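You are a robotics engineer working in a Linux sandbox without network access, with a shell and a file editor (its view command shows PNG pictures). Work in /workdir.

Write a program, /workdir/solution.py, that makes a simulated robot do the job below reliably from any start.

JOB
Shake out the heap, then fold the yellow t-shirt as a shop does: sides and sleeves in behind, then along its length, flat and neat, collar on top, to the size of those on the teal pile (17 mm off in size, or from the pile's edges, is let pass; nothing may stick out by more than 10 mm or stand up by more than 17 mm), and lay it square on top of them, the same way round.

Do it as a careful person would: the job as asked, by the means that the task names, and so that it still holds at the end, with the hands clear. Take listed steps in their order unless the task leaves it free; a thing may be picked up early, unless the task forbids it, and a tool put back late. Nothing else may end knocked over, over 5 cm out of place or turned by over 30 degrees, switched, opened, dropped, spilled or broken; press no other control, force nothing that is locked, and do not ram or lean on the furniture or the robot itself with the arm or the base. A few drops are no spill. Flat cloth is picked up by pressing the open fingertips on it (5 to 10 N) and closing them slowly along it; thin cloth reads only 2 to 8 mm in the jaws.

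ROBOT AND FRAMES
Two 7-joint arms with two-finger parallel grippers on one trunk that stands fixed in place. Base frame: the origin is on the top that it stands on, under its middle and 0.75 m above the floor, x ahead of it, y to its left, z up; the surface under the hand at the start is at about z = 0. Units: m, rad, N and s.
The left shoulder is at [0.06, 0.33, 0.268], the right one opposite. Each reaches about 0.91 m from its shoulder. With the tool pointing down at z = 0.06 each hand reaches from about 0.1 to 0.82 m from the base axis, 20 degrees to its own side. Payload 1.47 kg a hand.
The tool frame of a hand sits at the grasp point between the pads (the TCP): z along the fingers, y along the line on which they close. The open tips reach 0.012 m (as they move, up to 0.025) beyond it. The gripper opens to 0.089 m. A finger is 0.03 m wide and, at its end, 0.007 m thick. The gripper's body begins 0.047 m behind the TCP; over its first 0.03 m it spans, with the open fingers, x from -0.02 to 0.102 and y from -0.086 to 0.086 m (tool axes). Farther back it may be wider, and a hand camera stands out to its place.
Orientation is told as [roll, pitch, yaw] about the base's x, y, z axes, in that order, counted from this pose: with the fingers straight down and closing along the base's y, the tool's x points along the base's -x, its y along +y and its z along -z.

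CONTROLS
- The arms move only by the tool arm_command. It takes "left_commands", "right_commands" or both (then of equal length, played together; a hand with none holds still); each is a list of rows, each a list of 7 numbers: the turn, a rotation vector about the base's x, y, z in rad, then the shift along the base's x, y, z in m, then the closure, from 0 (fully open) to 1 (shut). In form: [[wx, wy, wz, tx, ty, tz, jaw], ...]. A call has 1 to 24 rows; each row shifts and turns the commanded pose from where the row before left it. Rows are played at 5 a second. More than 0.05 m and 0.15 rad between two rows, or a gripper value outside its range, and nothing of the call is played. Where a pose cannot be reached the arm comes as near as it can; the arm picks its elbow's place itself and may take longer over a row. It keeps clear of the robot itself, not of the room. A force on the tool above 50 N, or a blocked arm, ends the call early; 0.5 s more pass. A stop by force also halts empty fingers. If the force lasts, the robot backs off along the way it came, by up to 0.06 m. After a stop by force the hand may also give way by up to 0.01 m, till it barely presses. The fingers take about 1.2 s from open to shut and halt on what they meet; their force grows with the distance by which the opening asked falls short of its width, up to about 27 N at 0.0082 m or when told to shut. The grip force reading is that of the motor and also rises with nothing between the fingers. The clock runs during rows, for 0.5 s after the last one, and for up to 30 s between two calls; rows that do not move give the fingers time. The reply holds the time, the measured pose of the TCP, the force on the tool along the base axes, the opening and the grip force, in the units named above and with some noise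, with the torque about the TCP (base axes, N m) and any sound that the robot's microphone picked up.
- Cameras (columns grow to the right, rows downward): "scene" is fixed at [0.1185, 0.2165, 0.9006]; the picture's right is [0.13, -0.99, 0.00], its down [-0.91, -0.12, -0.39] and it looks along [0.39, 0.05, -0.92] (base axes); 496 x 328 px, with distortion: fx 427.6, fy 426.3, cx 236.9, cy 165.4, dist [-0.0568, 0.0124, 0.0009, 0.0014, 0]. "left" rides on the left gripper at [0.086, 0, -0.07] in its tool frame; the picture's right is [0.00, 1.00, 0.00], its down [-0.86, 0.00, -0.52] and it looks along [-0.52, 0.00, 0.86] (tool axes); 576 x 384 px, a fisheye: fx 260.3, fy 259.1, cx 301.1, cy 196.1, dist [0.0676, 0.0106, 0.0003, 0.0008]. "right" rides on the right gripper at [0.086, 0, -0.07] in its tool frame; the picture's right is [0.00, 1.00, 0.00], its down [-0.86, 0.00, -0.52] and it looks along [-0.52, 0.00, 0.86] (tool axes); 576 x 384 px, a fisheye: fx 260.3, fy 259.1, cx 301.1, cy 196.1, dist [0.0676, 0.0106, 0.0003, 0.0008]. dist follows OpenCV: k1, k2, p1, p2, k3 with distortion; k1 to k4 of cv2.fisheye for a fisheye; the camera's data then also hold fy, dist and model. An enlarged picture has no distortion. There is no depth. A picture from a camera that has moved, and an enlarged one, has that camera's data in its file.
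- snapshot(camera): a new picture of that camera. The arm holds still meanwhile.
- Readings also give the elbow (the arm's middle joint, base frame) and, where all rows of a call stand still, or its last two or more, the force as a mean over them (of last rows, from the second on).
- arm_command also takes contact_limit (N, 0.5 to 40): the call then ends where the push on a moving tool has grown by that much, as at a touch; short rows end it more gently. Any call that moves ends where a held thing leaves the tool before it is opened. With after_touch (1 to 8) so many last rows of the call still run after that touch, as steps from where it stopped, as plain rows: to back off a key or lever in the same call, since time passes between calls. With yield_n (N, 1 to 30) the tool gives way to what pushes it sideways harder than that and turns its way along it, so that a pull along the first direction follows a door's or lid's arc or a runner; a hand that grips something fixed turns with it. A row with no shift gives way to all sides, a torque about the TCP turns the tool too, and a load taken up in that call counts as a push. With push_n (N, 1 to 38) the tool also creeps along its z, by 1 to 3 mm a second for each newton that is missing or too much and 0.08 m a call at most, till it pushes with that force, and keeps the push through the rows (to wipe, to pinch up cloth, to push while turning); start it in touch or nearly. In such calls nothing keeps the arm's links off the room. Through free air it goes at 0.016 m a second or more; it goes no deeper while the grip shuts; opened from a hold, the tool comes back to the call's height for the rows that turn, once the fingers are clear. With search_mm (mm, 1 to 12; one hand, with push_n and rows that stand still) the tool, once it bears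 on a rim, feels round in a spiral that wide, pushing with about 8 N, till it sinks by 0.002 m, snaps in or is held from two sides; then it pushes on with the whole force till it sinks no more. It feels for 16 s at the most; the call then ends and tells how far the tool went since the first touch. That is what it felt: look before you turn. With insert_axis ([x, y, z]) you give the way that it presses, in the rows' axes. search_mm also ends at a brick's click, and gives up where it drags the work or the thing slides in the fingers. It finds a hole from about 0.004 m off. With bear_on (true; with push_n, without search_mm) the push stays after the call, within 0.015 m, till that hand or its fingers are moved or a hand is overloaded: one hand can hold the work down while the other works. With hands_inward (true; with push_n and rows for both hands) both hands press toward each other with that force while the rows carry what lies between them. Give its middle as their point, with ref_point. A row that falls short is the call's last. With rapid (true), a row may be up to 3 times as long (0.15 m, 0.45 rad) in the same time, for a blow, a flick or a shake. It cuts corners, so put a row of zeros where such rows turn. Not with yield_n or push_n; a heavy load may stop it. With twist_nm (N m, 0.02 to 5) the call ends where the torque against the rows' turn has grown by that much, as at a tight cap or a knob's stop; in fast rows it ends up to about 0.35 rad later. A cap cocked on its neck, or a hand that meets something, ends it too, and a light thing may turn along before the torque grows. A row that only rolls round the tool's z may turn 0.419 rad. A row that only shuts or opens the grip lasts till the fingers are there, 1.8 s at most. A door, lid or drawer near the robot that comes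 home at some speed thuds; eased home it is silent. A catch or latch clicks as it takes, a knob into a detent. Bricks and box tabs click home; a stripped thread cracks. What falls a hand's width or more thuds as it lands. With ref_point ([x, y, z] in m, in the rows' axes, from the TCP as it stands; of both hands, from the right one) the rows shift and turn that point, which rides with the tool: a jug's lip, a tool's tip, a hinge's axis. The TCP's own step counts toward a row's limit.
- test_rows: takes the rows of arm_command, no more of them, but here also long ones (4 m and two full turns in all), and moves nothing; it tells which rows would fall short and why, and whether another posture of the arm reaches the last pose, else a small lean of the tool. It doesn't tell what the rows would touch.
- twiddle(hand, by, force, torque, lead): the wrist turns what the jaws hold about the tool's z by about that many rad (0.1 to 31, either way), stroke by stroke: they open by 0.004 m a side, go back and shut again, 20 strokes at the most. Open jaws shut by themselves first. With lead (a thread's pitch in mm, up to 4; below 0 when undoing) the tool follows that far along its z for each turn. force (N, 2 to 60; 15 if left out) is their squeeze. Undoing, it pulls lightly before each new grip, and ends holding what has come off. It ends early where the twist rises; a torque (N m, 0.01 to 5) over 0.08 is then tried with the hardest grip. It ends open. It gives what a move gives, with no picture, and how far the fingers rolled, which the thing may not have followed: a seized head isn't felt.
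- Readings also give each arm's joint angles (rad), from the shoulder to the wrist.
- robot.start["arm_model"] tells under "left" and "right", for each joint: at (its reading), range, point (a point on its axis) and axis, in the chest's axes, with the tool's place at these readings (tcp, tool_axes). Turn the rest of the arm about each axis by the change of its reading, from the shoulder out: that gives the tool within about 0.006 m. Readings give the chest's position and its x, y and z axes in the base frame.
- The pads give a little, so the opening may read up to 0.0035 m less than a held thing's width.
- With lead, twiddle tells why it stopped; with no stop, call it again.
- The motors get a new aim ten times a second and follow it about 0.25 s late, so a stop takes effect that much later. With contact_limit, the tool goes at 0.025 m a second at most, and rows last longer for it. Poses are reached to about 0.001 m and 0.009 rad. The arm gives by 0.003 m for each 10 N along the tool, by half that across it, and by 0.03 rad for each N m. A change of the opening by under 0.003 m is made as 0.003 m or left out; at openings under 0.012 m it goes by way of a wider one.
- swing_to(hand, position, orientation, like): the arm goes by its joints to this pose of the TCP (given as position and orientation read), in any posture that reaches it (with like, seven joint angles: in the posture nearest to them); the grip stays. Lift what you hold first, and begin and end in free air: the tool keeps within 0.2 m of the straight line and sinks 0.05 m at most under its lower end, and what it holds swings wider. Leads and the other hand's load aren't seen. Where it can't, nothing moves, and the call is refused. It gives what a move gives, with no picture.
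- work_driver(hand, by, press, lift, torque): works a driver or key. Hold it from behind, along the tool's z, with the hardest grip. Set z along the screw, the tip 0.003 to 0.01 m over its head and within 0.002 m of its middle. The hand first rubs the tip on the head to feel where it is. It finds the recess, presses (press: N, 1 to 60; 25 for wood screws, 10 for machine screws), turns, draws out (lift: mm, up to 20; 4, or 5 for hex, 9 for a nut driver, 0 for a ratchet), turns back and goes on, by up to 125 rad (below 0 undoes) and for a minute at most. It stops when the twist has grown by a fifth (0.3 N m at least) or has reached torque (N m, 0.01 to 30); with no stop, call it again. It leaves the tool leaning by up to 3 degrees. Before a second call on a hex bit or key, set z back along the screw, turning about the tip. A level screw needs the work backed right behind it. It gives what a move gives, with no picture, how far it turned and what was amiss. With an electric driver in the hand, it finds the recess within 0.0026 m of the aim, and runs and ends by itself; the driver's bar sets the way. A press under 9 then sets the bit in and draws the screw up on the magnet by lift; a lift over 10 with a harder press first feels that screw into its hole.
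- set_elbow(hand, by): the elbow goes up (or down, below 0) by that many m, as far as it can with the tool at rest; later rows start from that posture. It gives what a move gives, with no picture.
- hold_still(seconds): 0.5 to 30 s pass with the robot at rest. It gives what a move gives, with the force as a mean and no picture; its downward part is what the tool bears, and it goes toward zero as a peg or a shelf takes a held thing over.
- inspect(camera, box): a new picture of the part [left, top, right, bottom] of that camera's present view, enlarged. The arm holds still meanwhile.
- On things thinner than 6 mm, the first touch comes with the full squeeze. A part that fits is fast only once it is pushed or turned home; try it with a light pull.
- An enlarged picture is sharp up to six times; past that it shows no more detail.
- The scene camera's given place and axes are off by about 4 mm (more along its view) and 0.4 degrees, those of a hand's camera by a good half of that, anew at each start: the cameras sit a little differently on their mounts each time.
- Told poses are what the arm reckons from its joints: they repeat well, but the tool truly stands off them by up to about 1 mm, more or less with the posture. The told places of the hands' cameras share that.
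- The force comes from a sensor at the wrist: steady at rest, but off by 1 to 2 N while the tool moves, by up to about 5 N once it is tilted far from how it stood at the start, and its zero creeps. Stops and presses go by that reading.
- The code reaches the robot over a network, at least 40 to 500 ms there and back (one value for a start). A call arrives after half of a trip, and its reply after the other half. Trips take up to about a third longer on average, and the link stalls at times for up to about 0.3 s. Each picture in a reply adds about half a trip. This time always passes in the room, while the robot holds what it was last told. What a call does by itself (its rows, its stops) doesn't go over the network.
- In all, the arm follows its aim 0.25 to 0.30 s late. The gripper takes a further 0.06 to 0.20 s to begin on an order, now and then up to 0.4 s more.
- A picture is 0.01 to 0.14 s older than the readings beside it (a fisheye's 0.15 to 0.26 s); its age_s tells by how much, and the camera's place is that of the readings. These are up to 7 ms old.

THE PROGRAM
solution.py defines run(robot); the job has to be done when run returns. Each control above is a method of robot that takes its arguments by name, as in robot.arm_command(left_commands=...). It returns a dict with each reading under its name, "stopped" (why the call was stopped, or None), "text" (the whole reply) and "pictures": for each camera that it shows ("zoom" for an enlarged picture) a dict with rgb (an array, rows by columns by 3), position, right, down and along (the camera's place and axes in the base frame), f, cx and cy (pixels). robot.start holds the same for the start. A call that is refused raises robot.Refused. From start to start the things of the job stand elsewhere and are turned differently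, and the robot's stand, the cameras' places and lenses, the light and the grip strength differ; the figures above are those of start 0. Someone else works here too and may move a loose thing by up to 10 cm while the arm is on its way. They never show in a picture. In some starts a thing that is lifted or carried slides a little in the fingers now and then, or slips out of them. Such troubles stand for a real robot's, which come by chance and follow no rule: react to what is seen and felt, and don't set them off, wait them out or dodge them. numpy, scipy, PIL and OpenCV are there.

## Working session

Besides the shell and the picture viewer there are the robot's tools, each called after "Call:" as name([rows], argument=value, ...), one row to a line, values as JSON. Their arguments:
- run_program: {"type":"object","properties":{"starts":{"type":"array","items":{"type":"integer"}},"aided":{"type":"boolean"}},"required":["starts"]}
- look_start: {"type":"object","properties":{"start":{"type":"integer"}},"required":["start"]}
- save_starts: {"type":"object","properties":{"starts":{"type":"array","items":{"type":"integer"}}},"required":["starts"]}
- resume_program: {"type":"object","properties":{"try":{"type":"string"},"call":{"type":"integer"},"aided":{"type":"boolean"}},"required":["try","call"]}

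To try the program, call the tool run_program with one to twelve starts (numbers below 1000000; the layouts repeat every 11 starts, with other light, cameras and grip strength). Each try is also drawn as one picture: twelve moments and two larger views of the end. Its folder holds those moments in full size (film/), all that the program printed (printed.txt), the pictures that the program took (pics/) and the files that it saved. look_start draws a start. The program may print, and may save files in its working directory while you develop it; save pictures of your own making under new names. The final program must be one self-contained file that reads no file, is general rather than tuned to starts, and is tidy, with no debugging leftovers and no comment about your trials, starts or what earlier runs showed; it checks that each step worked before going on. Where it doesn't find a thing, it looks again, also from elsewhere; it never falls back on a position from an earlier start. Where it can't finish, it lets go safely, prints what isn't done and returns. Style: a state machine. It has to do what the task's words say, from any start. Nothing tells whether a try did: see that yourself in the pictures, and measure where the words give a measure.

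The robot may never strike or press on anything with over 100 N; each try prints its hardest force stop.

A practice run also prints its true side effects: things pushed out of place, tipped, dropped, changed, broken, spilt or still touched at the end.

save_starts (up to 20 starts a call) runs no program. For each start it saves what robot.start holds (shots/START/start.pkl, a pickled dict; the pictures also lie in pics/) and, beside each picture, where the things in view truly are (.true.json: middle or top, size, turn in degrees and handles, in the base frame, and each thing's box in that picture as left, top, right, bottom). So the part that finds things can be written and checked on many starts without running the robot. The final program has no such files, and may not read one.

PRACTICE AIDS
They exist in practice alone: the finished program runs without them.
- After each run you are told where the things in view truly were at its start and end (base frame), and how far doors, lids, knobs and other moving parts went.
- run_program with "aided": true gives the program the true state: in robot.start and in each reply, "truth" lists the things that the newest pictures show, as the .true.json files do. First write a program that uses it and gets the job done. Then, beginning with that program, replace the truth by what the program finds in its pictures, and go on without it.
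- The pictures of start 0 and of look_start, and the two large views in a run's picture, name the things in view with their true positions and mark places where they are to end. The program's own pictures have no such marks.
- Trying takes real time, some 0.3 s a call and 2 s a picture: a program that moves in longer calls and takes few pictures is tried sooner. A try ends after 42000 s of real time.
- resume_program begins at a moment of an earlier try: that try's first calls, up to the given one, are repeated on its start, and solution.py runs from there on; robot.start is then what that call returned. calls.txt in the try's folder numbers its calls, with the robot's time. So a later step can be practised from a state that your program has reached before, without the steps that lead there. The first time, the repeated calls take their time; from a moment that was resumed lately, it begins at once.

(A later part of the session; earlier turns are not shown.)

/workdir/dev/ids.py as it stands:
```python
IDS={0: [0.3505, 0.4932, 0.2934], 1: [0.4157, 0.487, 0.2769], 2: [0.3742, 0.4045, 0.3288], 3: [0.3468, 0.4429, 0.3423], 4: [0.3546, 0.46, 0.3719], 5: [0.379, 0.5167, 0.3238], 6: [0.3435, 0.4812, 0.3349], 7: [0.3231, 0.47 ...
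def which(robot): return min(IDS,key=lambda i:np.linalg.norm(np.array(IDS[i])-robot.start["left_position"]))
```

```bash
cd /workdir; cat dev/parts/0_head.py dev/parts/2_move.py
```

```text
"""Shake out a heaped t-shirt, fold it as a shop does and lay it on the pile.

The shirt stays face up throughout, and its own weight makes the folds:

    SHAKE_OUT    take the heap by its two farthest corners, stretch, shake and lay it down
    LAY_FLAT     hang it by the hem corners and lay it out with the collar away from the robot
    FOLD_SIDES   hang it by one fold line and lay it out and back, so both sides end up behind
    FOLD_LENGTH  hang the strip by its middle and lay it down with the collar on top
    PLACE        carry the packet by its collar end and lay it on the pile
    INSPECT      measure the result against the pile

Every state looks at the shirt first, and goes back to an earlier state if the step before it
has not worked.
"""
from dataclasses import dataclass

import cv2
import numpy as np
from scipy.spatial.transform import Rotation

HANDS = ('left', 'right')
SIDES = (('left', 1), ('right', -1))
SHOULDER = {'left': np.array([0.06, 0.33, 0.268]), 'right': np.array([0.06, -0.33, 0.268])}
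TABLE = (-0.04, 0.74, -0.70, 0.47)  # the part of the top that is searched: x from, to, y from, to
WALL = 0.69                         # the arms stay short of this x, and under the shelf above it
TIP = 0.025                         # from the TCP to the shut fingertips
OPEN = 0.089


class Mishap(Exception):
    """A step has not gone as planned; the shirt has to be looked at anew."""


# ---------------------------------------------------------------- plane geometry

def norm(v):
    return np.linalg.norm(v, axis=-1)


def unit(v):
    return np.asarray(v, float) / (norm(v) + 1e-12)


def left_of(v):
    return np.array([-v[1], v[0]])


def angle(v):
    return float(np.arctan2(v[1], v[0]))


def heading(a):
    return np.array([np.cos(a), np.sin(a)])


def wrap(a, about=0.0, period=2 * np.pi):
    return about + (a - about + period / 2) % period - period / 2


@dataclass
class Axes:
    """A frame on the table; its coordinates are (along, to the left)."""
    origin: np.ndarray
    up: np.ndarray

    def local(self, points):
        return (points - self.origin) @ np.c_[self.up, left_of(self.up)]

    def point(self, along, across=0.0):
        return self.origin + along * self.up + across * left_of(self.up)


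# ---------------------------------------------------------------- hand poses
# A pose is a vector: the shut fingertips' x, y, z, the yaw, the lean of the fingers from straight
# down (x and y part, in rad) and the opening. At yaw 0 the jaws close along y.

XY, XYZ, Z, YAW, LEAN, TURNS, GAP = slice(2), slice(3), 2, 3, slice(4, 6), slice(3, 6), 6
DOWN = np.diag([-1.0, 1.0, -1.0])
# A stance is, for each hand, where it waits (x, y) and the swivel of its elbow.
AT_EASE = {'left': (0.47, 0.20, 0.3), 'right': (0.46, -0.42, 0.0)}
# Balls round the gripper, its camera and the wrist: x, y, z from the fingertips, and the radius.
BALLS = np.array([[0, 0.068, -0.085, 0.02], [0, -0.068, -0.085, 0.02], [0.084, 0, -0.095, 0.022],
                  [0, 0, -0.11, 0.042], [0, 0, -0.17, 0.045], [0, 0, -0.23, 0.045],
                  [0, 0, -0.29, 0.048]])


def pose(xy, z, yaw, lean=(0.0, 0.0), gap=0.0):
    return np.array([xy[0], xy[1], z, yaw, lean[0], lean[1], gap], float)


def alter(base, z=None, yaw=None, lean=None, gap=None, shift=(0, 0, 0)):
    new = base.copy()
    for index, value in ((Z, z), (YAW, yaw), (LEAN, lean), (GAP, gap)):
        if value is not None:
            new[index] = value
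    new[XYZ] += shift
    return new


def frames(yaw, leans):
    """The tool's axes, as columns, for one lean or for many."""
    tilt = Rotation.from_rotvec(np.asarray(leans) @ [[0, -1, 0], [1, 0, 0]])
    return (tilt * Rotation.from_rotvec([0, 0, yaw])).as_matrix() @ DOWN


def frame(at):
    return frames(at[YAW], at[LEAN])


def tool_axes(reply, hand):
    return Rotation.from_euler('xyz', reply[hand + '_orientation']).as_matrix() @ DOWN


def azimuth(hand, xy):
    return angle(xy - SHOULDER[hand][XY])


def camera_pose(xy, z, yaw):
    """The pose that puts the hand's camera there, with its free sight centred straight down."""
    at = pose((0, 0), 0, yaw, -0.26 * heading(yaw), OPEN)
    return alter(at, shift=[*xy, z] - frame(at) @ [0.086, 0, -0.07 - TIP])


def balls(hand, at, leans):
    """The middles and radii of the balls round the hand; the last one is the forearm's end."""
    axes = frames(at[YAW], leans)
    fingers = axes[:, :, 2]
    wrist = at[XYZ] - 0.272 * fingers
    home = SHOULDER[hand] - wrist
    home -= fingers * np.sum(home * fingers, 1)[:, None]
    forearm = wrist + 0.076 * home / (norm(home)[:, None] + 1e-9)
    middles = at[XYZ] + np.einsum('nij,kj->nki', axes, BALLS[:, :3])
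    return np.concatenate([middles, forearm[:, None]], 1), np.r_[BALLS[:, 3], 0.05]


def strain(hand, at, leans, other=None):
    """For each lean, by how far the hand intrudes on the room or lies out of the arm's reach."""
    def outside(*parts):
        return np.hypot(*(np.maximum(part, 0) for part in parts))

    middles, radii = balls(hand, at, leans)
    x, y, z = np.moveaxis(middles, -1, 0)
    pole = np.array([-0.02, 0.0])
    room = [WALL - 0.012 - x, z - 0.008, outside(WALL - 0.24 - x, 0.58 - z) - 0.02,
            norm(middles[..., XY] - pole) - 0.035, outside(np.hypot(x, y) - 0.05, z - 0.09) - 0.01]
    room += [outside(norm(middles[..., XY] - s[XY]), z - 0.28) - 0.08 for s in SHOULDER.values()]
    if other is not None:
        others, sizes = balls(HANDS[hand == 'left'], other, other[None, LEAN])
        room.append((norm(middles[:, :, None] - others[0]) - sizes).min(-1) - 0.015)
    arm, pole = middles[:, -1] - SHOULDER[hand], pole - SHOULDER[hand][XY]
    share = np.clip(arm[:, XY] @ pole / norm(arm[:, XY]) ** 2, 0, 1)
    excess = [(radii - np.min(room, 0)).max(1), norm(arm) - 0.625, 0.2 - norm(arm),
              0.085 - norm(pole - share[:, None] * arm[:, XY])]
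    return np.maximum(excess, 0).sum(0)


def cleared(hand, at, axis=None, other=None, stiffness=3.0):
    """The pose, leaned as little as clears the room; a lean across the axis costs more."""
    bearing = azimuth(hand, at[XY] - 0.2 * frame(at)[XY, 2])
    at = alter(at, yaw=np.clip(at[YAW], bearing - 5.8, bearing - 0.45))
    if strain(hand, at, at[None, LEAN], other)[0] == 0:
        return at
    axis = heading(bearing) if axis is None else axis
    best = np.zeros(2)
    for step, count in ((0.12, 11), (0.025, 5)):
        tries = best + step * (np.argwhere(np.ones((2 * count + 1,) * 2)) - count)
        leans = at[LEAN] + tries @ [axis, left_of(axis)]
        cost = (200 * strain(hand, at, leans, other) + tries ** 2 @ [1, stiffness]
                + 10 * (norm(leans) > 1.5))
        best, lean = tries[cost.argmin()], leans[cost.argmin()]
    return alter(at, lean=lean)


def joints_for(start, hand, tcp, axes, guess):
    """Joint angles near a guess that reach a tool pose, the third joint staying as guessed."""
    model = start['arm_model'][hand]
    angles, free = np.array(guess, float), [0, 1, 3, 4, 5, 6]
    for _ in range(25):
        turn, shift, lines = np.eye(3), np.array(start['chest position']), []
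        for change, point, axis in zip(angles - model['at'], model['point'], model['axis']):
            lines.append((turn @ point + shift, turn @ axis))
            step = Rotation.from_rotvec(change * unit(axis)).as_matrix()
            turn, shift = turn @ step, shift + turn @ (point - step @ point)
        now = turn @ model['tcp'] + shift
        error = np.r_[tcp - now, Rotation.from_matrix(axes @ model['tool_axes'] @ turn.T).as_rotvec()]
        rates = np.array([np.r_[np.cross(axis, now - point), axis] for point, axis in lines])[free]
        angles[free] += np.clip(np.linalg.solve(rates @ rates.T + 1e-4 * np.eye(6), rates @ error),
                                -0.3, 0.3)
    return angles


def both_cleared(poses, axis, stiffness):
    left = cleared('left', poses['left'], axis, None, stiffness)
    right = cleared('right', poses['right'], axis, left, stiffness)
    return {'left': cleared('left', left, axis, right, stiffness), 'right': right}


# ---------------------------------------------------------------- the arms

class Arms:
    """Moves both hands along straight legs between poses, and pinches cloth with them."""
    LEAST_HOLD = 0.001

    def __init__(self, robot):
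        self.robot, self.reply = robot, robot.start
        self.at = {}
        for hand, sign in SIDES:
            near = sign * self.reply[hand + '_joint angles'][6] - np.pi
            near += azimuth(hand, np.array(self.reply[hand + '_position'][:2]))
            self.at[hand] = self.measured(hand, pose((0, 0), 0, near, gap=self.gap(hand)))

    def gap(self, hand):
        return self.reply[hand + '_finger_gap']

    def measured(self, hand, like):
        axes = tool_axes(self.reply, hand)
        tip = self.reply[hand + '_position'] + TIP * axes[:, 2]
        lean = unit(axes[XY, 2]) * np.arccos(np.clip(-axes[2, 2], -1, 1))
        yaw = -angle(frames(0, lean).T @ axes[:, 0])
        return pose(tip, tip[Z], wrap(yaw, like[YAW]), lean, like[GAP])

    def rest(self):
        self.reply = self.robot.hold_still(seconds=0.5)

    def view(self, camera):
        return View({**self.reply, 'pictures': self.robot.snapshot(camera=camera)['pictures']}, camera)

    def _track(self, legs, stride, turn):
        """Poses of both hands, one pair a row; a leg may ask for a least number of 'rows'."""
        track = [self.at]
        for leg in legs:
            start = track[-1]
            change = {hand: leg.get(hand, start[hand]) - start[hand] for hand in HANDS}
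            rows = max(max((norm(d[XYZ]) + TIP * norm(d[LEAN])) / stride,
                           max(norm(d[TURNS]), abs(d[YAW]) + 0.5 * norm(d[LEAN])) / turn)
                       for d in change.values())
            rows = int(np.ceil(max(rows, leg.get('rows', 1))))
            track += [{hand: start[hand] + change[hand] * row / rows for hand in HANDS}
                      for row in range(1, rows + 1)]
        return track[1:]

    def _play(self, track, hands, options):
        commands = {}
        for hand in hands:
            poses = [self.at[hand]] + [row[hand] for row in track]
            axes = [frame(at) for at in poses]
            tcp = [at[XYZ] - TIP * r[:, 2] for at, r in zip(poses, axes)]
            commands[hand + '_commands'] = [
                np.r_[Rotation.from_matrix(axes[k] @ axes[k - 1].T).as_rotvec(), tcp[k] - tcp[k - 1],
                      np.clip(1 - poses[k][GAP] / OPEN, 0, 1)].tolist() for k in range(1, len(poses))]
        try:
            self.reply = self.robot.arm_command(**commands, **options)
        except self.robot.Refused as refusal:
            raise Mishap(f'a move was refused: {refusal}') from None

    def move(self, *legs, stride=0.045, contact_limit=None):
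        """Follow the legs. With a contact limit, end at a touch and tell whether there was one."""
        rapid = stride > 0.045
        options = {'rapid': True} if rapid else {}
        if contact_limit:
            options['contact_limit'] = contact_limit
        hands = [hand for hand in HANDS if any(hand in leg for leg in legs)]
        todo = self._track(legs, stride, 0.33 if rapid else 0.135)
        for row in todo:
            for hand in hands:
                at = row[hand]
                if at[Z] > 0.02 and strain(hand, at, at[None, LEAN])[0] > 0.008:
                    row[hand] = cleared(hand, at)
        setbacks = 0
        while todo:
            todo = self._track(todo, *((0.14, 0.42) if rapid else (0.0485, 0.145)))
            part, todo = todo[:24], todo[24:]
            self._play(part, hands, options)
            now = {hand: self.measured(hand, part[-1][hand]) for hand in HANDS}
            misses = [max(norm((row[h] - now[h])[XYZ]) + 0.1 * norm((row[h] - now[h])[TURNS])
                          for h in hands) for row in part]
            stopped = self.reply['stopped']
            if not stopped and misses[-1] < 0.014:
                self.at = part[-1]
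                continue
            self.at = {**self.at, **{hand: now[hand] for hand in hands}}
            if stopped and contact_limit and 'left the tool' not in stopped:
                return True
            setbacks += 1
            if stopped or setbacks > 3:
                raise Mishap(stopped or 'an arm cannot reach its way')
            todo = part[min(int(np.argmin(misses)) + 1, len(part) - 1):] + todo
        return False

    def travel(self, poses, stride=0.09):
        """Go through free air, rising clear of the cloth first."""
        risen = {hand: alter(at, z=max(at[Z], 0.11)) for hand, at in self.at.items()}
        self.move(risen, poses, stride=stride)

    def unwind(self, hand, swivel):
        """Set the elbow anew, by small swings that leave the tool in its place."""
        at, axes = self.at[hand], frame(self.at[hand])
        tcp = at[XYZ] - TIP * axes[:, 2]
        angles = np.array(self.reply[hand + '_joint angles'])
        steps = int(abs(swivel - angles[2]) / 0.42 + 0.7)
        try:
            for third in np.linspace(angles[2], swivel, steps + 1)[1:]:
                angles[[0, 2]] += (third - angles[2]) * np.array([-1, 1])
                angles = joints_for(self.robot.start, hand, tcp, axes, angles)
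                self.reply = self.robot.swing_to(
                    hand=hand, position=tcp.tolist(), like=angles.tolist(),
                    orientation=Rotation.from_matrix(axes @ DOWN).as_euler('xyz').tolist())
                if self.reply['stopped']:
                    raise Mishap(self.reply['stopped'])
        except self.robot.Refused:
            pass
        finally:
            self.at = {**self.at, hand: self.measured(hand, at)}

    def park(self, stance=AT_EASE):
        self.travel({hand: cleared(hand, pose(stance[hand], 0.17, at[YAW], gap=OPEN))
                     for hand, at in self.at.items()})
        for hand in HANDS:
            self.unwind(hand, stance[hand][2])

    def pinch(self, grips):
        """Set the open fingertips on the cloth and shut them along it."""
        def closing(at, row, share):
            # The fingers swing forward as they shut, so the hand rises to keep the press even.
            spread = at[GAP] * min(1.0, share + 0.2) / 2 - 0.009
            rise = 0.008 * norm(at[LEAN]) - 0.055 + np.sqrt(0.055 ** 2 - spread ** 2)
            return alter(at, yaw=at[YAW] + 0.01 * (row % 2), gap=share * at[GAP], shift=(0, 0, rise))

        shares = (1, 1, 0.8, 0.6, 0.4, 0.2, 0, 0, 0)
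        legs = [{hand: closing(at, row, share) for hand, at in grips.items()}
                for row, share in enumerate(shares)]
        self.move({hand: alter(at, shift=(0, 0, 0.025)) for hand, at in grips.items()},
                  {**legs[0], 'rows': 2}, *legs[1:])
        if any(self.gap(hand) < self.LEAST_HOLD for hand in grips):
            raise Mishap('a pinch has missed the cloth')

    def release(self):
        """Open a little and draw the fingers back along themselves."""
        opened = {hand: alter(at, gap=max(at[GAP], 0.025)) for hand, at in self.at.items()}
        legs = [{hand: alter(at, yaw=at[YAW] + 0.01 * (row % 2)) for hand, at in opened.items()}
                for row in range(1, 5)]
        back = {hand: alter(at, shift=[0, 0, 0.01] - 0.05 * frame(at)[:, 2])
                for hand, at in opened.items()}
        self.move(*legs, {**back, 'rows': 3})


class Hold:
    """Cloth that both hands have pinched, carried by the line between them.

    The line runs along the top of the pinched ridge, which lies `depth` inside the jaws."""

    def __init__(self, arms, grips, depth=0.0, splay=0.0):
        self.arms, self.grips, self.depth, self.splay = arms, grips, depth, splay
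        across = grips['left'][XY] - grips['right'][XY]
        self.half = norm(across) / 2
        self.start = Axes(grips['right'][XY] + across / 2, -left_of(unit(across)))
        self.line = None

    def _poses(self, line):
        x, y, bearing, z, lean, slant = line
        axes = Axes(np.array([x, y]), heading(bearing))
        poses = {hand: pose(axes.point(0, sign * self.half), z + sign * slant,
                            self.grips[hand][YAW] + bearing - angle(self.start.up),
                            lean * axes.up - sign * self.splay * left_of(axes.up))
                 for hand, sign in SIDES}
        poses = both_cleared(poses, axes.up, 1.5 if self.splay else 3.0)
        return {hand: alter(at, shift=self.depth * frame(at)[:, 2]) for hand, at in poses.items()}

    def carry(self, *stops, stride=0.045):
        """Go from stop to stop: axes, the place along them, the height, the fingers' lean along
        them and, if any, by how much the left hand is higher than the middle."""
        legs = []
        if self.line is None:
            legs.append({hand: alter(at, gap=0, shift=(0, 0, 0.035)) for hand, at in self.grips.items()})
            self.line = np.r_[self.start.origin, angle(self.start.up),
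                              self.grips['left'][Z] + 0.035 + self.depth, 0, 0]
        for axes, along, z, lean, *slant in stops:
            line = np.r_[axes.point(along), wrap(angle(axes.up), self.line[2]), z, lean, slant or 0]
            parts = int(abs(line[2] - self.line[2]) / 0.38) + 1
            legs += [self._poses(way) for way in np.linspace(self.line, line, parts + 1)[1:]]
            self.line = line
        self.arms.move(*legs, stride=stride)
        if any(self.arms.gap(hand) < Arms.LEAST_HOLD / 2 for hand in HANDS):
            raise Mishap('the cloth has slipped out of a hand')

    def tauten(self, most, ease):
        """Part the hands until the cloth pulls, and ease it again."""
        at = self.arms.at
        across = np.r_[unit(at['left'][XY] - at['right'][XY]), 0]
        self.arms.move({hand: alter(at[hand], shift=sign * most * across) for hand, sign in SIDES},
                       contact_limit=3.0)
        self.half += sum(sign * (self.arms.at[hand] - at[hand])[XYZ] @ across
                         for hand, sign in SIDES) / 2 - ease
```

```bash
cd /workdir; cat dev/parts/3_job.py; cat dev/m2.py
```

```text
# ---------------------------------------------------------------- the steps

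PRESS_Z = 0.0005   # fingertips at this height press on flat cloth with 5 to 10 N
SPLAY = 0.12       # hands that work close together lean apart by this much
# Where the shirt lies after each step: the line that the hands let go of.
SHAKEN = Axes(np.array([0.62, -0.27]), heading(0.0))
SPREAD = Axes(np.array([0.245, -0.29]), heading(0.2))
STRIP = Axes(np.array([0.385, -0.11]), heading(-0.52))
PACKET = Axes(np.array([0.40, -0.22]), heading(0.4))
LOOKOUTS = (('left', (0.3, 0.2)), ('right', (0.35, -0.3)), ('left', (0.4, 0.0)), ('right', (0.3, -0.55)),
            ('left', (0.4, 0.35)))
# The stances from which the arms keep apart through each step.
STANCES = {'shake': {'left': (0.47, 0.20, -0.8), 'right': (0.46, -0.42, -0.3)},
           'flat': {'left': (0.47, 0.20, -0.2), 'right': (0.46, -0.42, -0.75)},
           'sides': {'left': (0.47, 0.20, -0.6), 'right': (0.46, -0.42, -0.6)},
           'length': {'left': (0.47, 0.20, 0.15), 'right': (0.46, -0.42, -0.3)},
           'place': {'left': (0.47, 0.20, 0.5), 'right': (0.46, -0.42, -1.0)}}
T = dict(a_top=0.090, a_hem=0.085, w_top=0.185, w_hem=0.165, over=0.005, gap3=0.045, ease3=0.006,
         panel=0.229, gap4=0.064, taut4=0.002, mode4=0, gap5=0.06, in5=0.035, edge=0.016)


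def crosswise(axes, half, z, gap, splay=0.0):
    """Grips on both sides of the axes' origin whose jaws close along the axes."""
    yaw = wrap(angle(axes.up)) - 1.5 * np.pi
    grips = {hand: pose(axes.point(0, sign * half), z, yaw, -sign * splay * left_of(axes.up), gap)
             for hand, sign in SIDES}
    return both_cleared(grips, left_of(axes.up), 100)


def tip_grips(left, right):
    """Grips just inside two opposite tips of a heap."""
    across = unit(left - right)
    left, right = left - 0.012 * across, right + 0.012 * across
    jaws = heading(angle(across) + 0.25)
    lean = 0.4 * left_of(jaws) * np.sign(left_of(jaws) @ (right - SHOULDER['right'][XY]))
    return {'left': cleared('left', pose(left, PRESS_Z, angle(across) - np.pi, gap=0.042),
                            across, None, 100),
            'right': cleared('right', pose(right, PRESS_Z, angle(jaws) - 1.5 * np.pi, lean, 0.05),
                             left_of(jaws), None, 100)}


def shake_out(hold):
    """Stretch the heap between the hands, shake it and lay it down moving away from the robot."""
    start = hold.start
    halfway = Axes((start.origin + [0.38, 0.0]) / 2, heading(angle(start.up) / 2))
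    aloft = (Axes(np.array([0.37, np.clip(start.origin[1], -0.2, 0.03)]), SHAKEN.up), 0, 0.39, 0.3)
    hold.half = max(hold.half - 0.02, 0.09)
    hold.carry((start, 0, 0.1, 0.1), (halfway, 0, 0.26, 0.2), aloft)
    hold.tauten(0.29 - hold.half, 0.008)
    hold.carry(aloft, (SHAKEN, -0.29, 0.41, 0.2))
    hold.carry(*((SHAKEN, -0.29 + sway, 0.41, 0.2) for sway in (0.03, -0.03, 0.03, -0.03)), stride=0.07)
    hold.carry((SHAKEN, -0.32, 0.34, 0.1), (SHAKEN, -0.27, 0.29, 0.15), (SHAKEN, -0.12, 0.12, 0.2),
               (SHAKEN, -0.01, 0.025, 0.25), (SHAKEN, 0, 0.012, 0.3))


def lay_flat(hold):
    """Hang the shirt by its hem and lay it down, collar first, moving towards the robot."""
    hold.carry((SPREAD, 0.22, 0.25, 0.6), (SPREAD, 0.33, 0.42, 1.15), (SPREAD, 0.39, 0.445, 1.35),
               *[(SPREAD, 0.4, 0.445, 1.35)] * 3)
    hold.carry((SPREAD, 0.385, 0.41, 1.3), (SPREAD, 0.33, 0.35, 1.1), (SPREAD, 0.2, 0.215, 0.7),
               (SPREAD, 0.06, 0.07, 0.4), (SPREAD, 0.015, 0.022, 0.3), (SPREAD, 0, 0.009, 0.3))


def fold_sides(hold, top_width, hem_width):
    """Hang the shirt by one fold line; lay the far side down, then the front back over it."""
    reach = (top_width + hem_width) / 2 + 0.005
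    slant, turn, arc = (top_width - hem_width) / 2, reach - T['over'], T['arc']
    hold.carry((STRIP, 0.02, 0.2, 0.2), (STRIP, 0, 0.37, 0.4), *[(STRIP, 0, 0.38, 0.4)] * 2)
    hold.tauten(0.025, T['ease3'])

    def askew(along, by):
        return Axes(STRIP.point(along), heading(angle(STRIP.up) - by / hold.half)), 0

    hold.carry(*((*askew(2 * reach - z, 2 * slant), z, 0.3) for z in (0.355, 0.27)),
               (*askew(2 * reach - turn, slant), turn, 0.3, slant), (STRIP, 0.15, 0.14 + arc, 0.35, slant),
               (STRIP, 0.08, 0.1 + 1.3 * arc, 0.5, slant / 2), (STRIP, 0.02, 0.045 + arc, 0.6),
               (STRIP, 0, 0.012 + 0.82 * hold.depth, 0.6))


def fold_length(hold):
    """Raise the strip by its middle till the hem swings under, and lay it down, fold last."""
    start, high = hold.start, T['z4']
    hold.half += T['taut4']
    hold.carry((start, 0.06, 0.12, 0.2), (start, 0.13, high - 0.02, 0.3), (start, 0.09, high, 0.3),
               (start, 0.02, high - 0.015, 0.3), (start, -0.06, 0.135, 0.4), (start, -0.12, 0.06, 0.5),
               (start, -0.145, 0.014 + 0.9 * hold.depth, 0.5))


def place(hold, goal, top):
    """Hang the packet by its collar end and lay it, fold first, on a surface at this height."""
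    start = hold.start
    hold.carry((start, -0.08, 0.14, 0.2), (start, -0.14, 0.235, 0.3), *[(goal, -0.2, top + 0.228, 0)] * 2)
    hold.carry((goal, -0.19, top + 0.203, 0), (goal, -0.1, top + 0.118, -0.1),
               (goal, -0.03, top + 0.048, 0.7 * T['lean5']), (goal, 0, top + 0.016 + 0.9 * hold.depth, T['lean5']))


def zlay(hold, goal, top, drop):
    """Hang the strip by its shoulders; lay its lower half out on the pile and the upper back over it."""
    start, k = hold.start, 2 * T['reach5']
    halfway = Axes(np.array([0.36, -0.03]), unit(start.up + goal.up))
    high, turn = drop + 0.018, k / 2 - T['over5']
    hold.carry((start, -0.12, 0.19, 0.3), (start, -0.24, 0.37, 0.7), (halfway, 0, top + high, 0.3),
               *[(goal, high - k, top + high, 0.2)] * 3)
    hold.carry((goal, drop - 0.03 - k, top + drop - 0.03, 0.1), (goal, turn - k, top + turn, 0),
               (goal, -0.17, top + 0.18, 0), (goal, -0.1, top + 0.135, -0.1),
               (goal, -0.03, top + 0.065, 0.7 * T['lean5']), (goal, 0, top + 0.02 + 0.9 * hold.depth, T['lean5']))



def mm(v): return np.round(np.asarray(v,float)*1e3).astype(int).tolist() if np.isfinite(v).all() else np.round(np.asarray(v,float)*1e3).tolist()
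def boxlog(tag,b):
    s=np.linspace(-0.47,0.47,11)*b.length; e=b.edges(s)
    log('BOX',tag,mm(b.axes.origin),'%.2f'%angle(b.axes.up),'len',mm(b.length),'wid',mm(b.width),'fill %.2f'%b.fill,'R',mm(e[:,0]),'L',mm(e[:,1]))
_lv=level
def level(V):
    z=V[0].position[2]; _lv(V); log('LEVEL %.4f'%(V[0].position[2]-z))
STANCES['zlay']={'left':(0.47,0.20,0.8),'right':(0.46,-0.42,-1.15)}
def main(spy,j,i):
    a=j.arms; A=np.array
    def stage(t,e=None):
        spy.tag=t; a.park(STANCES.get(e,AT_EASE))
    a.move({h:alter(at,z=0.24,shift=(-0.02,0,0)) for h,at in a.at.items()})
    stage('pile0'); j.measure_pile(Axes(j.search(tealness),heading(0))); boxlog('pile %.4f'%j.pile_top,j.pile)
    c=j.search(yellowness); stage('shake','shake'); j.behold(j.views_close(Axes(c,heading(0)),0.07),0.004); tr(spy,'start')
    D=j.sight.shirt.diameter(); D=D if (D[0]-D[1])@heading(0.8)>0 else D[::-1]; log('diam',mm(D),j.sight.shirt.whole); j.do_shake(*D)
    for k in range(3):
        stage('flat','flat'); j.behold(j.views_wide(-0.28),0.004); tr(spy,'S1'); hem=find_hem(j.sight.shirt,j.sight.chest); log('hem',hem and mm(hem),j.sight.chest,j.sight.shirt.whole)
        if hem is None: return print('no hem')
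        j.do_flat(*hem)
        stage('sides','sides'); j.behold(j.views_wide(-0.26),0.004); tr(spy,'S2'); sp=fit_spread(j.sight.shirt,j.sight.chest)
        if sp: break
        log('not flat')
    else: return print('never flat')
    top,hem=sp.ends([T['a_top']])[0,1],sp.ends([T['a_hem']])[0,0]; log('spread',mm(sp.axes.origin),angle(sp.axes.up),mm(sp.ends(np.linspace(-0.12,0.12,9)).T))
    j.do_sides(sp.axes.point(top,T['a_top']),sp.axes.point(hem,T['a_hem']))
    def grip(b,half,inset):
        e=b.edges([b.length/2-0.05])[0]; half=half or (e[1]-e[0])/2-0.016; ends=crossings(b.outline,e.mean()+A([-1,1])*max(half,0.072),1)[:,1]
        s=np.nanmean(ends)-inset; log('grip',mm(e),mm(ends),mm(half)); return Axes(b.axes.point(s,e.mean()),b.axes.up),half,s,e.mean()
    S=Axes(STRIP.point(0.093),left_of(STRIP.up))
    if T['z']: stage('pile1'); j.measure_pile(j.pile.axes); boxlog('pile %.4f'%j.pile_top,j.pile)
    stage('length','zlay' if T['z'] else 'length'); j.behold(j.views_close(S,0.125),0.008); tr(spy,'S3'); b=fit_box(j.sight.shirt,S.up); boxlog('strip',b)
    if T['z']:
        line,half,s,c=grip(b,None,T['in5']); spy.tag='zlay'
        j.do_zlay(line,half,Axes(j.pile.axes.point(0.1125-(b.length/2-s)),j.pile.axes.up),s+b.length/2)
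    else:
        s=b.length/2-T['panel']; e=b.edges([s])[0]; F=Axes(b.axes.point(s,e.mean()),b.axes.up); j.do_length(F,e[1]-e[0])
        K=Axes(F.point(-0.035),F.up)
        stage('pile1'); j.measure_pile(j.pile.axes); boxlog('pile %.4f'%j.pile_top,j.pile)
        stage('place','place'); j.behold(j.views_close(K,0.06),0.015); tr(spy,'S4'); b=fit_box(j.sight.shirt,K.up); boxlog('packet',b)
        line,half,s,c=grip(b,0.068,T['in5']); j.do_place(line,half,Axes(j.pile.axes.point(s,c),j.pile.axes.up))
    def end(tag):
        stage(tag); V=j.views_close(j.pile.axes,0.06,0.04); j.behold(V,j.pile_top+0.012); tr(spy,tag); b=fit_box(j.sight.shirt,j.pile.axes.up); boxlog(tag,b)
        log('OFF',mm(j.pile.axes.local(b.axes.origin)),'%.1f deg'%np.degrees(wrap(angle(b.axes.up)-angle(j.pile.axes.up)))); return V
    V=end('end')
def run(robot):
    spy=Spy(robot); j=Job(spy); i=which(robot)%12; k=i//2
    T.update(z=i%2==1,over=[0.025,0.045][k%2],arc=[0,0.018][k//3],gap3=0.04,ease3=0.005,gap4=0.064,taut4=0.005,lean5=[-0.45,-0.2][k%2])
    if T['z']: T.update(in5=0.014,gap5=0.045,reach5=0.203,over5=[0.01,0.03][k//3],**[dict(a_top=0.093,a_hem=0.07,w_top=0.198,w_hem=0.135),dict(a_top=0.093,a_hem=0.078,w_top=0.198,w_hem=0.15),dict(a_top=0.093,a_hem=0.06,w_top=0.2,w_hem=0.12)][k%3])
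    else: T.update(in5=[0.014,0.024,0.02][k%3],gap5=[0.06,0.06,0.075][k%3],z5=[0.001,0.003][k//3],z4=[0.2,0.215][(k+k//3)%2],panel=0.226,a_top=0.087,a_hem=0.085,w_top=0.184,w_hem=0.172)
    log('variant',i,T)
    try: main(spy,j,i)
    except Exception as m:
        import traceback; log(traceback.format_exc()[-300:]); print('MISHAP',spy.tag,spy.n,repr(m)[:80])
```

```bash
cd /workdir; cat dev/parts/4_run.py; cat dev/hooks.py; cat dev/mk.sh
```

```text
# ---------------------------------------------------------------- the state machine

@dataclass
class Sight:
    """The shirt as last seen, and the middle of its print if that shows."""
    views: list
    shirt: Patch
    chest: np.ndarray


class Job:
    """Each state is a method that looks, acts and returns the next state, or None at the end."""

    def __init__(self, robot):
        self.arms = Arms(robot)
        self.first_views = [View(robot.start, hand) for hand in HANDS]
        self.sight = None
        self.pile = None
        self.pile_top = 0.0
        self.doubted = None

    # ------------------------------------------------------------ looking

    def take_views(self, hand, spots, z, yaw):
        views = []
        for spot in spots:
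            self.arms.travel({hand: cleared(hand, camera_pose(spot, z, yaw))})
            self.arms.rest()
            views.append(self.arms.view(hand))
        if len(views) > 1:
            level(views)
        return views

    def views_wide(self, y):
        return self.take_views('right', [(0.37, y + k) for k in (0.15, 0, -0.15)], 0.43, -1.5 * np.pi)

    def views_close(self, axes, span, base=0.0):
        spots = [axes.point(k * span) for k in (-1, 0, 1)]
        return self.take_views('left', spots, base + 0.305, angle(axes.up) - 1.5 * np.pi)

    def search(self, colour):
        """About where the cloth of this colour lies, looking from one place after another."""
        def largest(views):
            patches = [find_patch([view], Grid(*TABLE, 0.004), 0.02, colour) for view in views]
            return max(filter(None, patches), key=lambda patch: patch.area, default=None)

        patch = largest(self.first_views)
        for hand, spot in LOOKOUTS:
            if patch and patch.area > 0.012:
                return patch.centre
            self.arms.park()
            patch = largest(self.take_views(hand, [spot], 0.4, -1.5 * np.pi))
        raise Mishap('nothing of that colour is in sight')

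    def behold(self, views, z):
        """The shirt, if all of it is in these views."""
        shirt = find_patch(views, Grid(*TABLE), z, yellowness)
        self.sight = Sight(views, shirt, find_print(views, shirt, z)) if shirt else None
        return self.sight if shirt and shirt.whole else None

    def measure_pile(self, near):
        for _ in range(3):
            views = self.views_close(near, 0.06, 0.04)
            grid = Grid.around(near.origin, 0.24, 0.0015)
            patch = find_patch(views, grid, 0.03, tealness, 0.02)
            if patch is None:
                near = Axes(self.search(tealness), near.up)
                continue
            self.pile_top = float(np.median(heights(views, Grid.around(patch.centre, 0.06, 0.0015), 0, 0.12)))
            self.pile = fit_pile(find_patch(views, grid, self.pile_top - 0.01, tealness, 0.02))
            if norm(self.pile.axes.origin - near.origin) < 0.02 and self.pile.axes.up @ near.up > 0.98:
                return
            near = self.pile.axes
        raise Mishap('the pile cannot be measured')

    # ------------------------------------------------------------ taking hold

    def has_moved(self, grips):
        """Whether the cloth round the hovering hands differs from the last sight of it."""
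        shirt = self.sight.shirt
        if self.doubted is not None and norm(shirt.centre - self.doubted) < 0.005:
            return False
        outer, inner = cv2.dilate(shirt.mask, disc(7)) > 0, cv2.erode(shirt.mask, disc(7)) > 0
        for hand, at in grips.items():
            score, seen = fuse([self.arms.view(hand)], shirt.grid, at[Z] + 0.004, yellowness)
            wrong = shirt.grid.points(seen & np.where(score > 0, ~outer, inner))
            if np.sum(norm(wrong - at[XY]) < 0.045) * shirt.grid.cell ** 2 > 0.0004:
                self.doubted = shirt.centre
                return True
        return False

    def take(self, grips, **hold):
        self.arms.travel({hand: alter(at, shift=(0, 0, 0.11)) for hand, at in grips.items()}, 0.08)
        if self.has_moved(grips):
            raise Mishap('the shirt has been moved')
        self.sight = None
        self.arms.pinch(grips)
        return Hold(self.arms, grips, **hold)

    def do_shake(self, left, right):
        shake_out(self.take(tip_grips(left, right)))
        self.arms.release()

    def do_flat(self, left, right):
        up = -left_of(unit(left - right))
        hem = Axes((left + right) / 2 + 0.013 * up, up)
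        lay_flat(self.take(crosswise(hem, norm(left - right) / 2 - 0.018, PRESS_Z, 0.042)))
        self.arms.release()

    def do_sides(self, shoulder, hem):
        line = unit(shoulder - hem)
        grips = {'left': pose(shoulder - 0.017 * line, PRESS_Z, angle(line) - 2 * np.pi, gap=T['gap3']),
                 'right': pose(hem + 0.014 * line, PRESS_Z, angle(line) - np.pi, gap=T['gap3'])}
        hold = self.take(both_cleared(grips, line, 100), depth=T['gap3'] / 2 - 0.004)
        fold_sides(hold, T['w_top'], T['w_hem'])
        self.arms.release()

    def do_length(self, fold, width):
        grips = crosswise(fold, width / 2 - T['edge'], PRESS_Z + 0.003, T['gap4'], SPLAY)
        fold_length(self.take(grips, depth=T['gap4'] / 2 - 0.004, splay=SPLAY))
        self.arms.release()

    def do_place(self, line, half, goal):
        grips = crosswise(line, half, PRESS_Z + T['z5'], T['gap5'], SPLAY)
        place(self.take(grips, depth=T['gap5'] / 2 - 0.004, splay=0.22), goal, self.pile_top + 0.005)
        self.arms.release()

    def do_zlay(self, line, half, goal, drop, base=0.0):
        grips = crosswise(line, half, base + PRESS_Z + 0.002, T['gap5'], SPLAY)
        zlay(self.take(grips, depth=T['gap5'] / 2 - 0.004, splay=0.16), goal, self.pile_top + 0.005, drop)
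        self.arms.release()


# ---- dev hooks
import time,re
T0=time.time(); LOG=open('log.txt','a',buffering=1)
def log(*x): print(*x,file=LOG)
class Spy:
    def __init__(s,r): s.r=r; s.start=r.start; s.Refused=r.Refused; s.n=0; s.truth=None; s.tag=''; s.L=r.start
    def __getattr__(s,k):
        def f(**kw):
            L=getattr(s.r,k)(**kw); s.n+=1
            for t in L.get('truth',[]) or []:
                if t['name'].startswith('yellow'): s.truth=t
            if k in('snapshot','inspect'): log('PIC #%d'%s.n,s.tag,kw['camera'],s.L.get(kw['camera']+'_finger_gap'))
            else:
                s.L=L; log('[%4.0fs t=%.1f #%d] %s'%(time.time()-T0,L['time'],s.n,s.tag),k,max([len(v) for v in kw.values() if isinstance(v,list)] or [0]),*['%s %s f%s g%.4f'%(h[0],np.round(L[h+'_position'],3).tolist(),L[h+'_force'],L[h+'_finger_gap']) for h in HANDS],'q',np.round(L['left_joint angles'],2).tolist(),np.round(L['right_joint angles'],2).tolist())
                x=[l for l in L['text'].split('\n') if not re.match(r'(time|left_|right_|chest|truth)',l)]
                if any(w in ' '.join(x) for w in('short','stopp','reach','thud')): log('   TEXT',' '.join(x)[:420])
            return L
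        return f
def tr(spy,tag):
    t=spy.truth
    if t: log('  TRUTH',tag,t['own_corners'],'neck',t['neck'],'top',t['top_z'],'open',t['lies_open'])
#!/bin/sh
# mk.sh tail... : parts + hooks + ids + tails -> solution.py
cd /workdir; cat dev/parts/*.py dev/hooks.py dev/ids.py "$@" > solution.py; python3 -m py_compile solution.py; date
```

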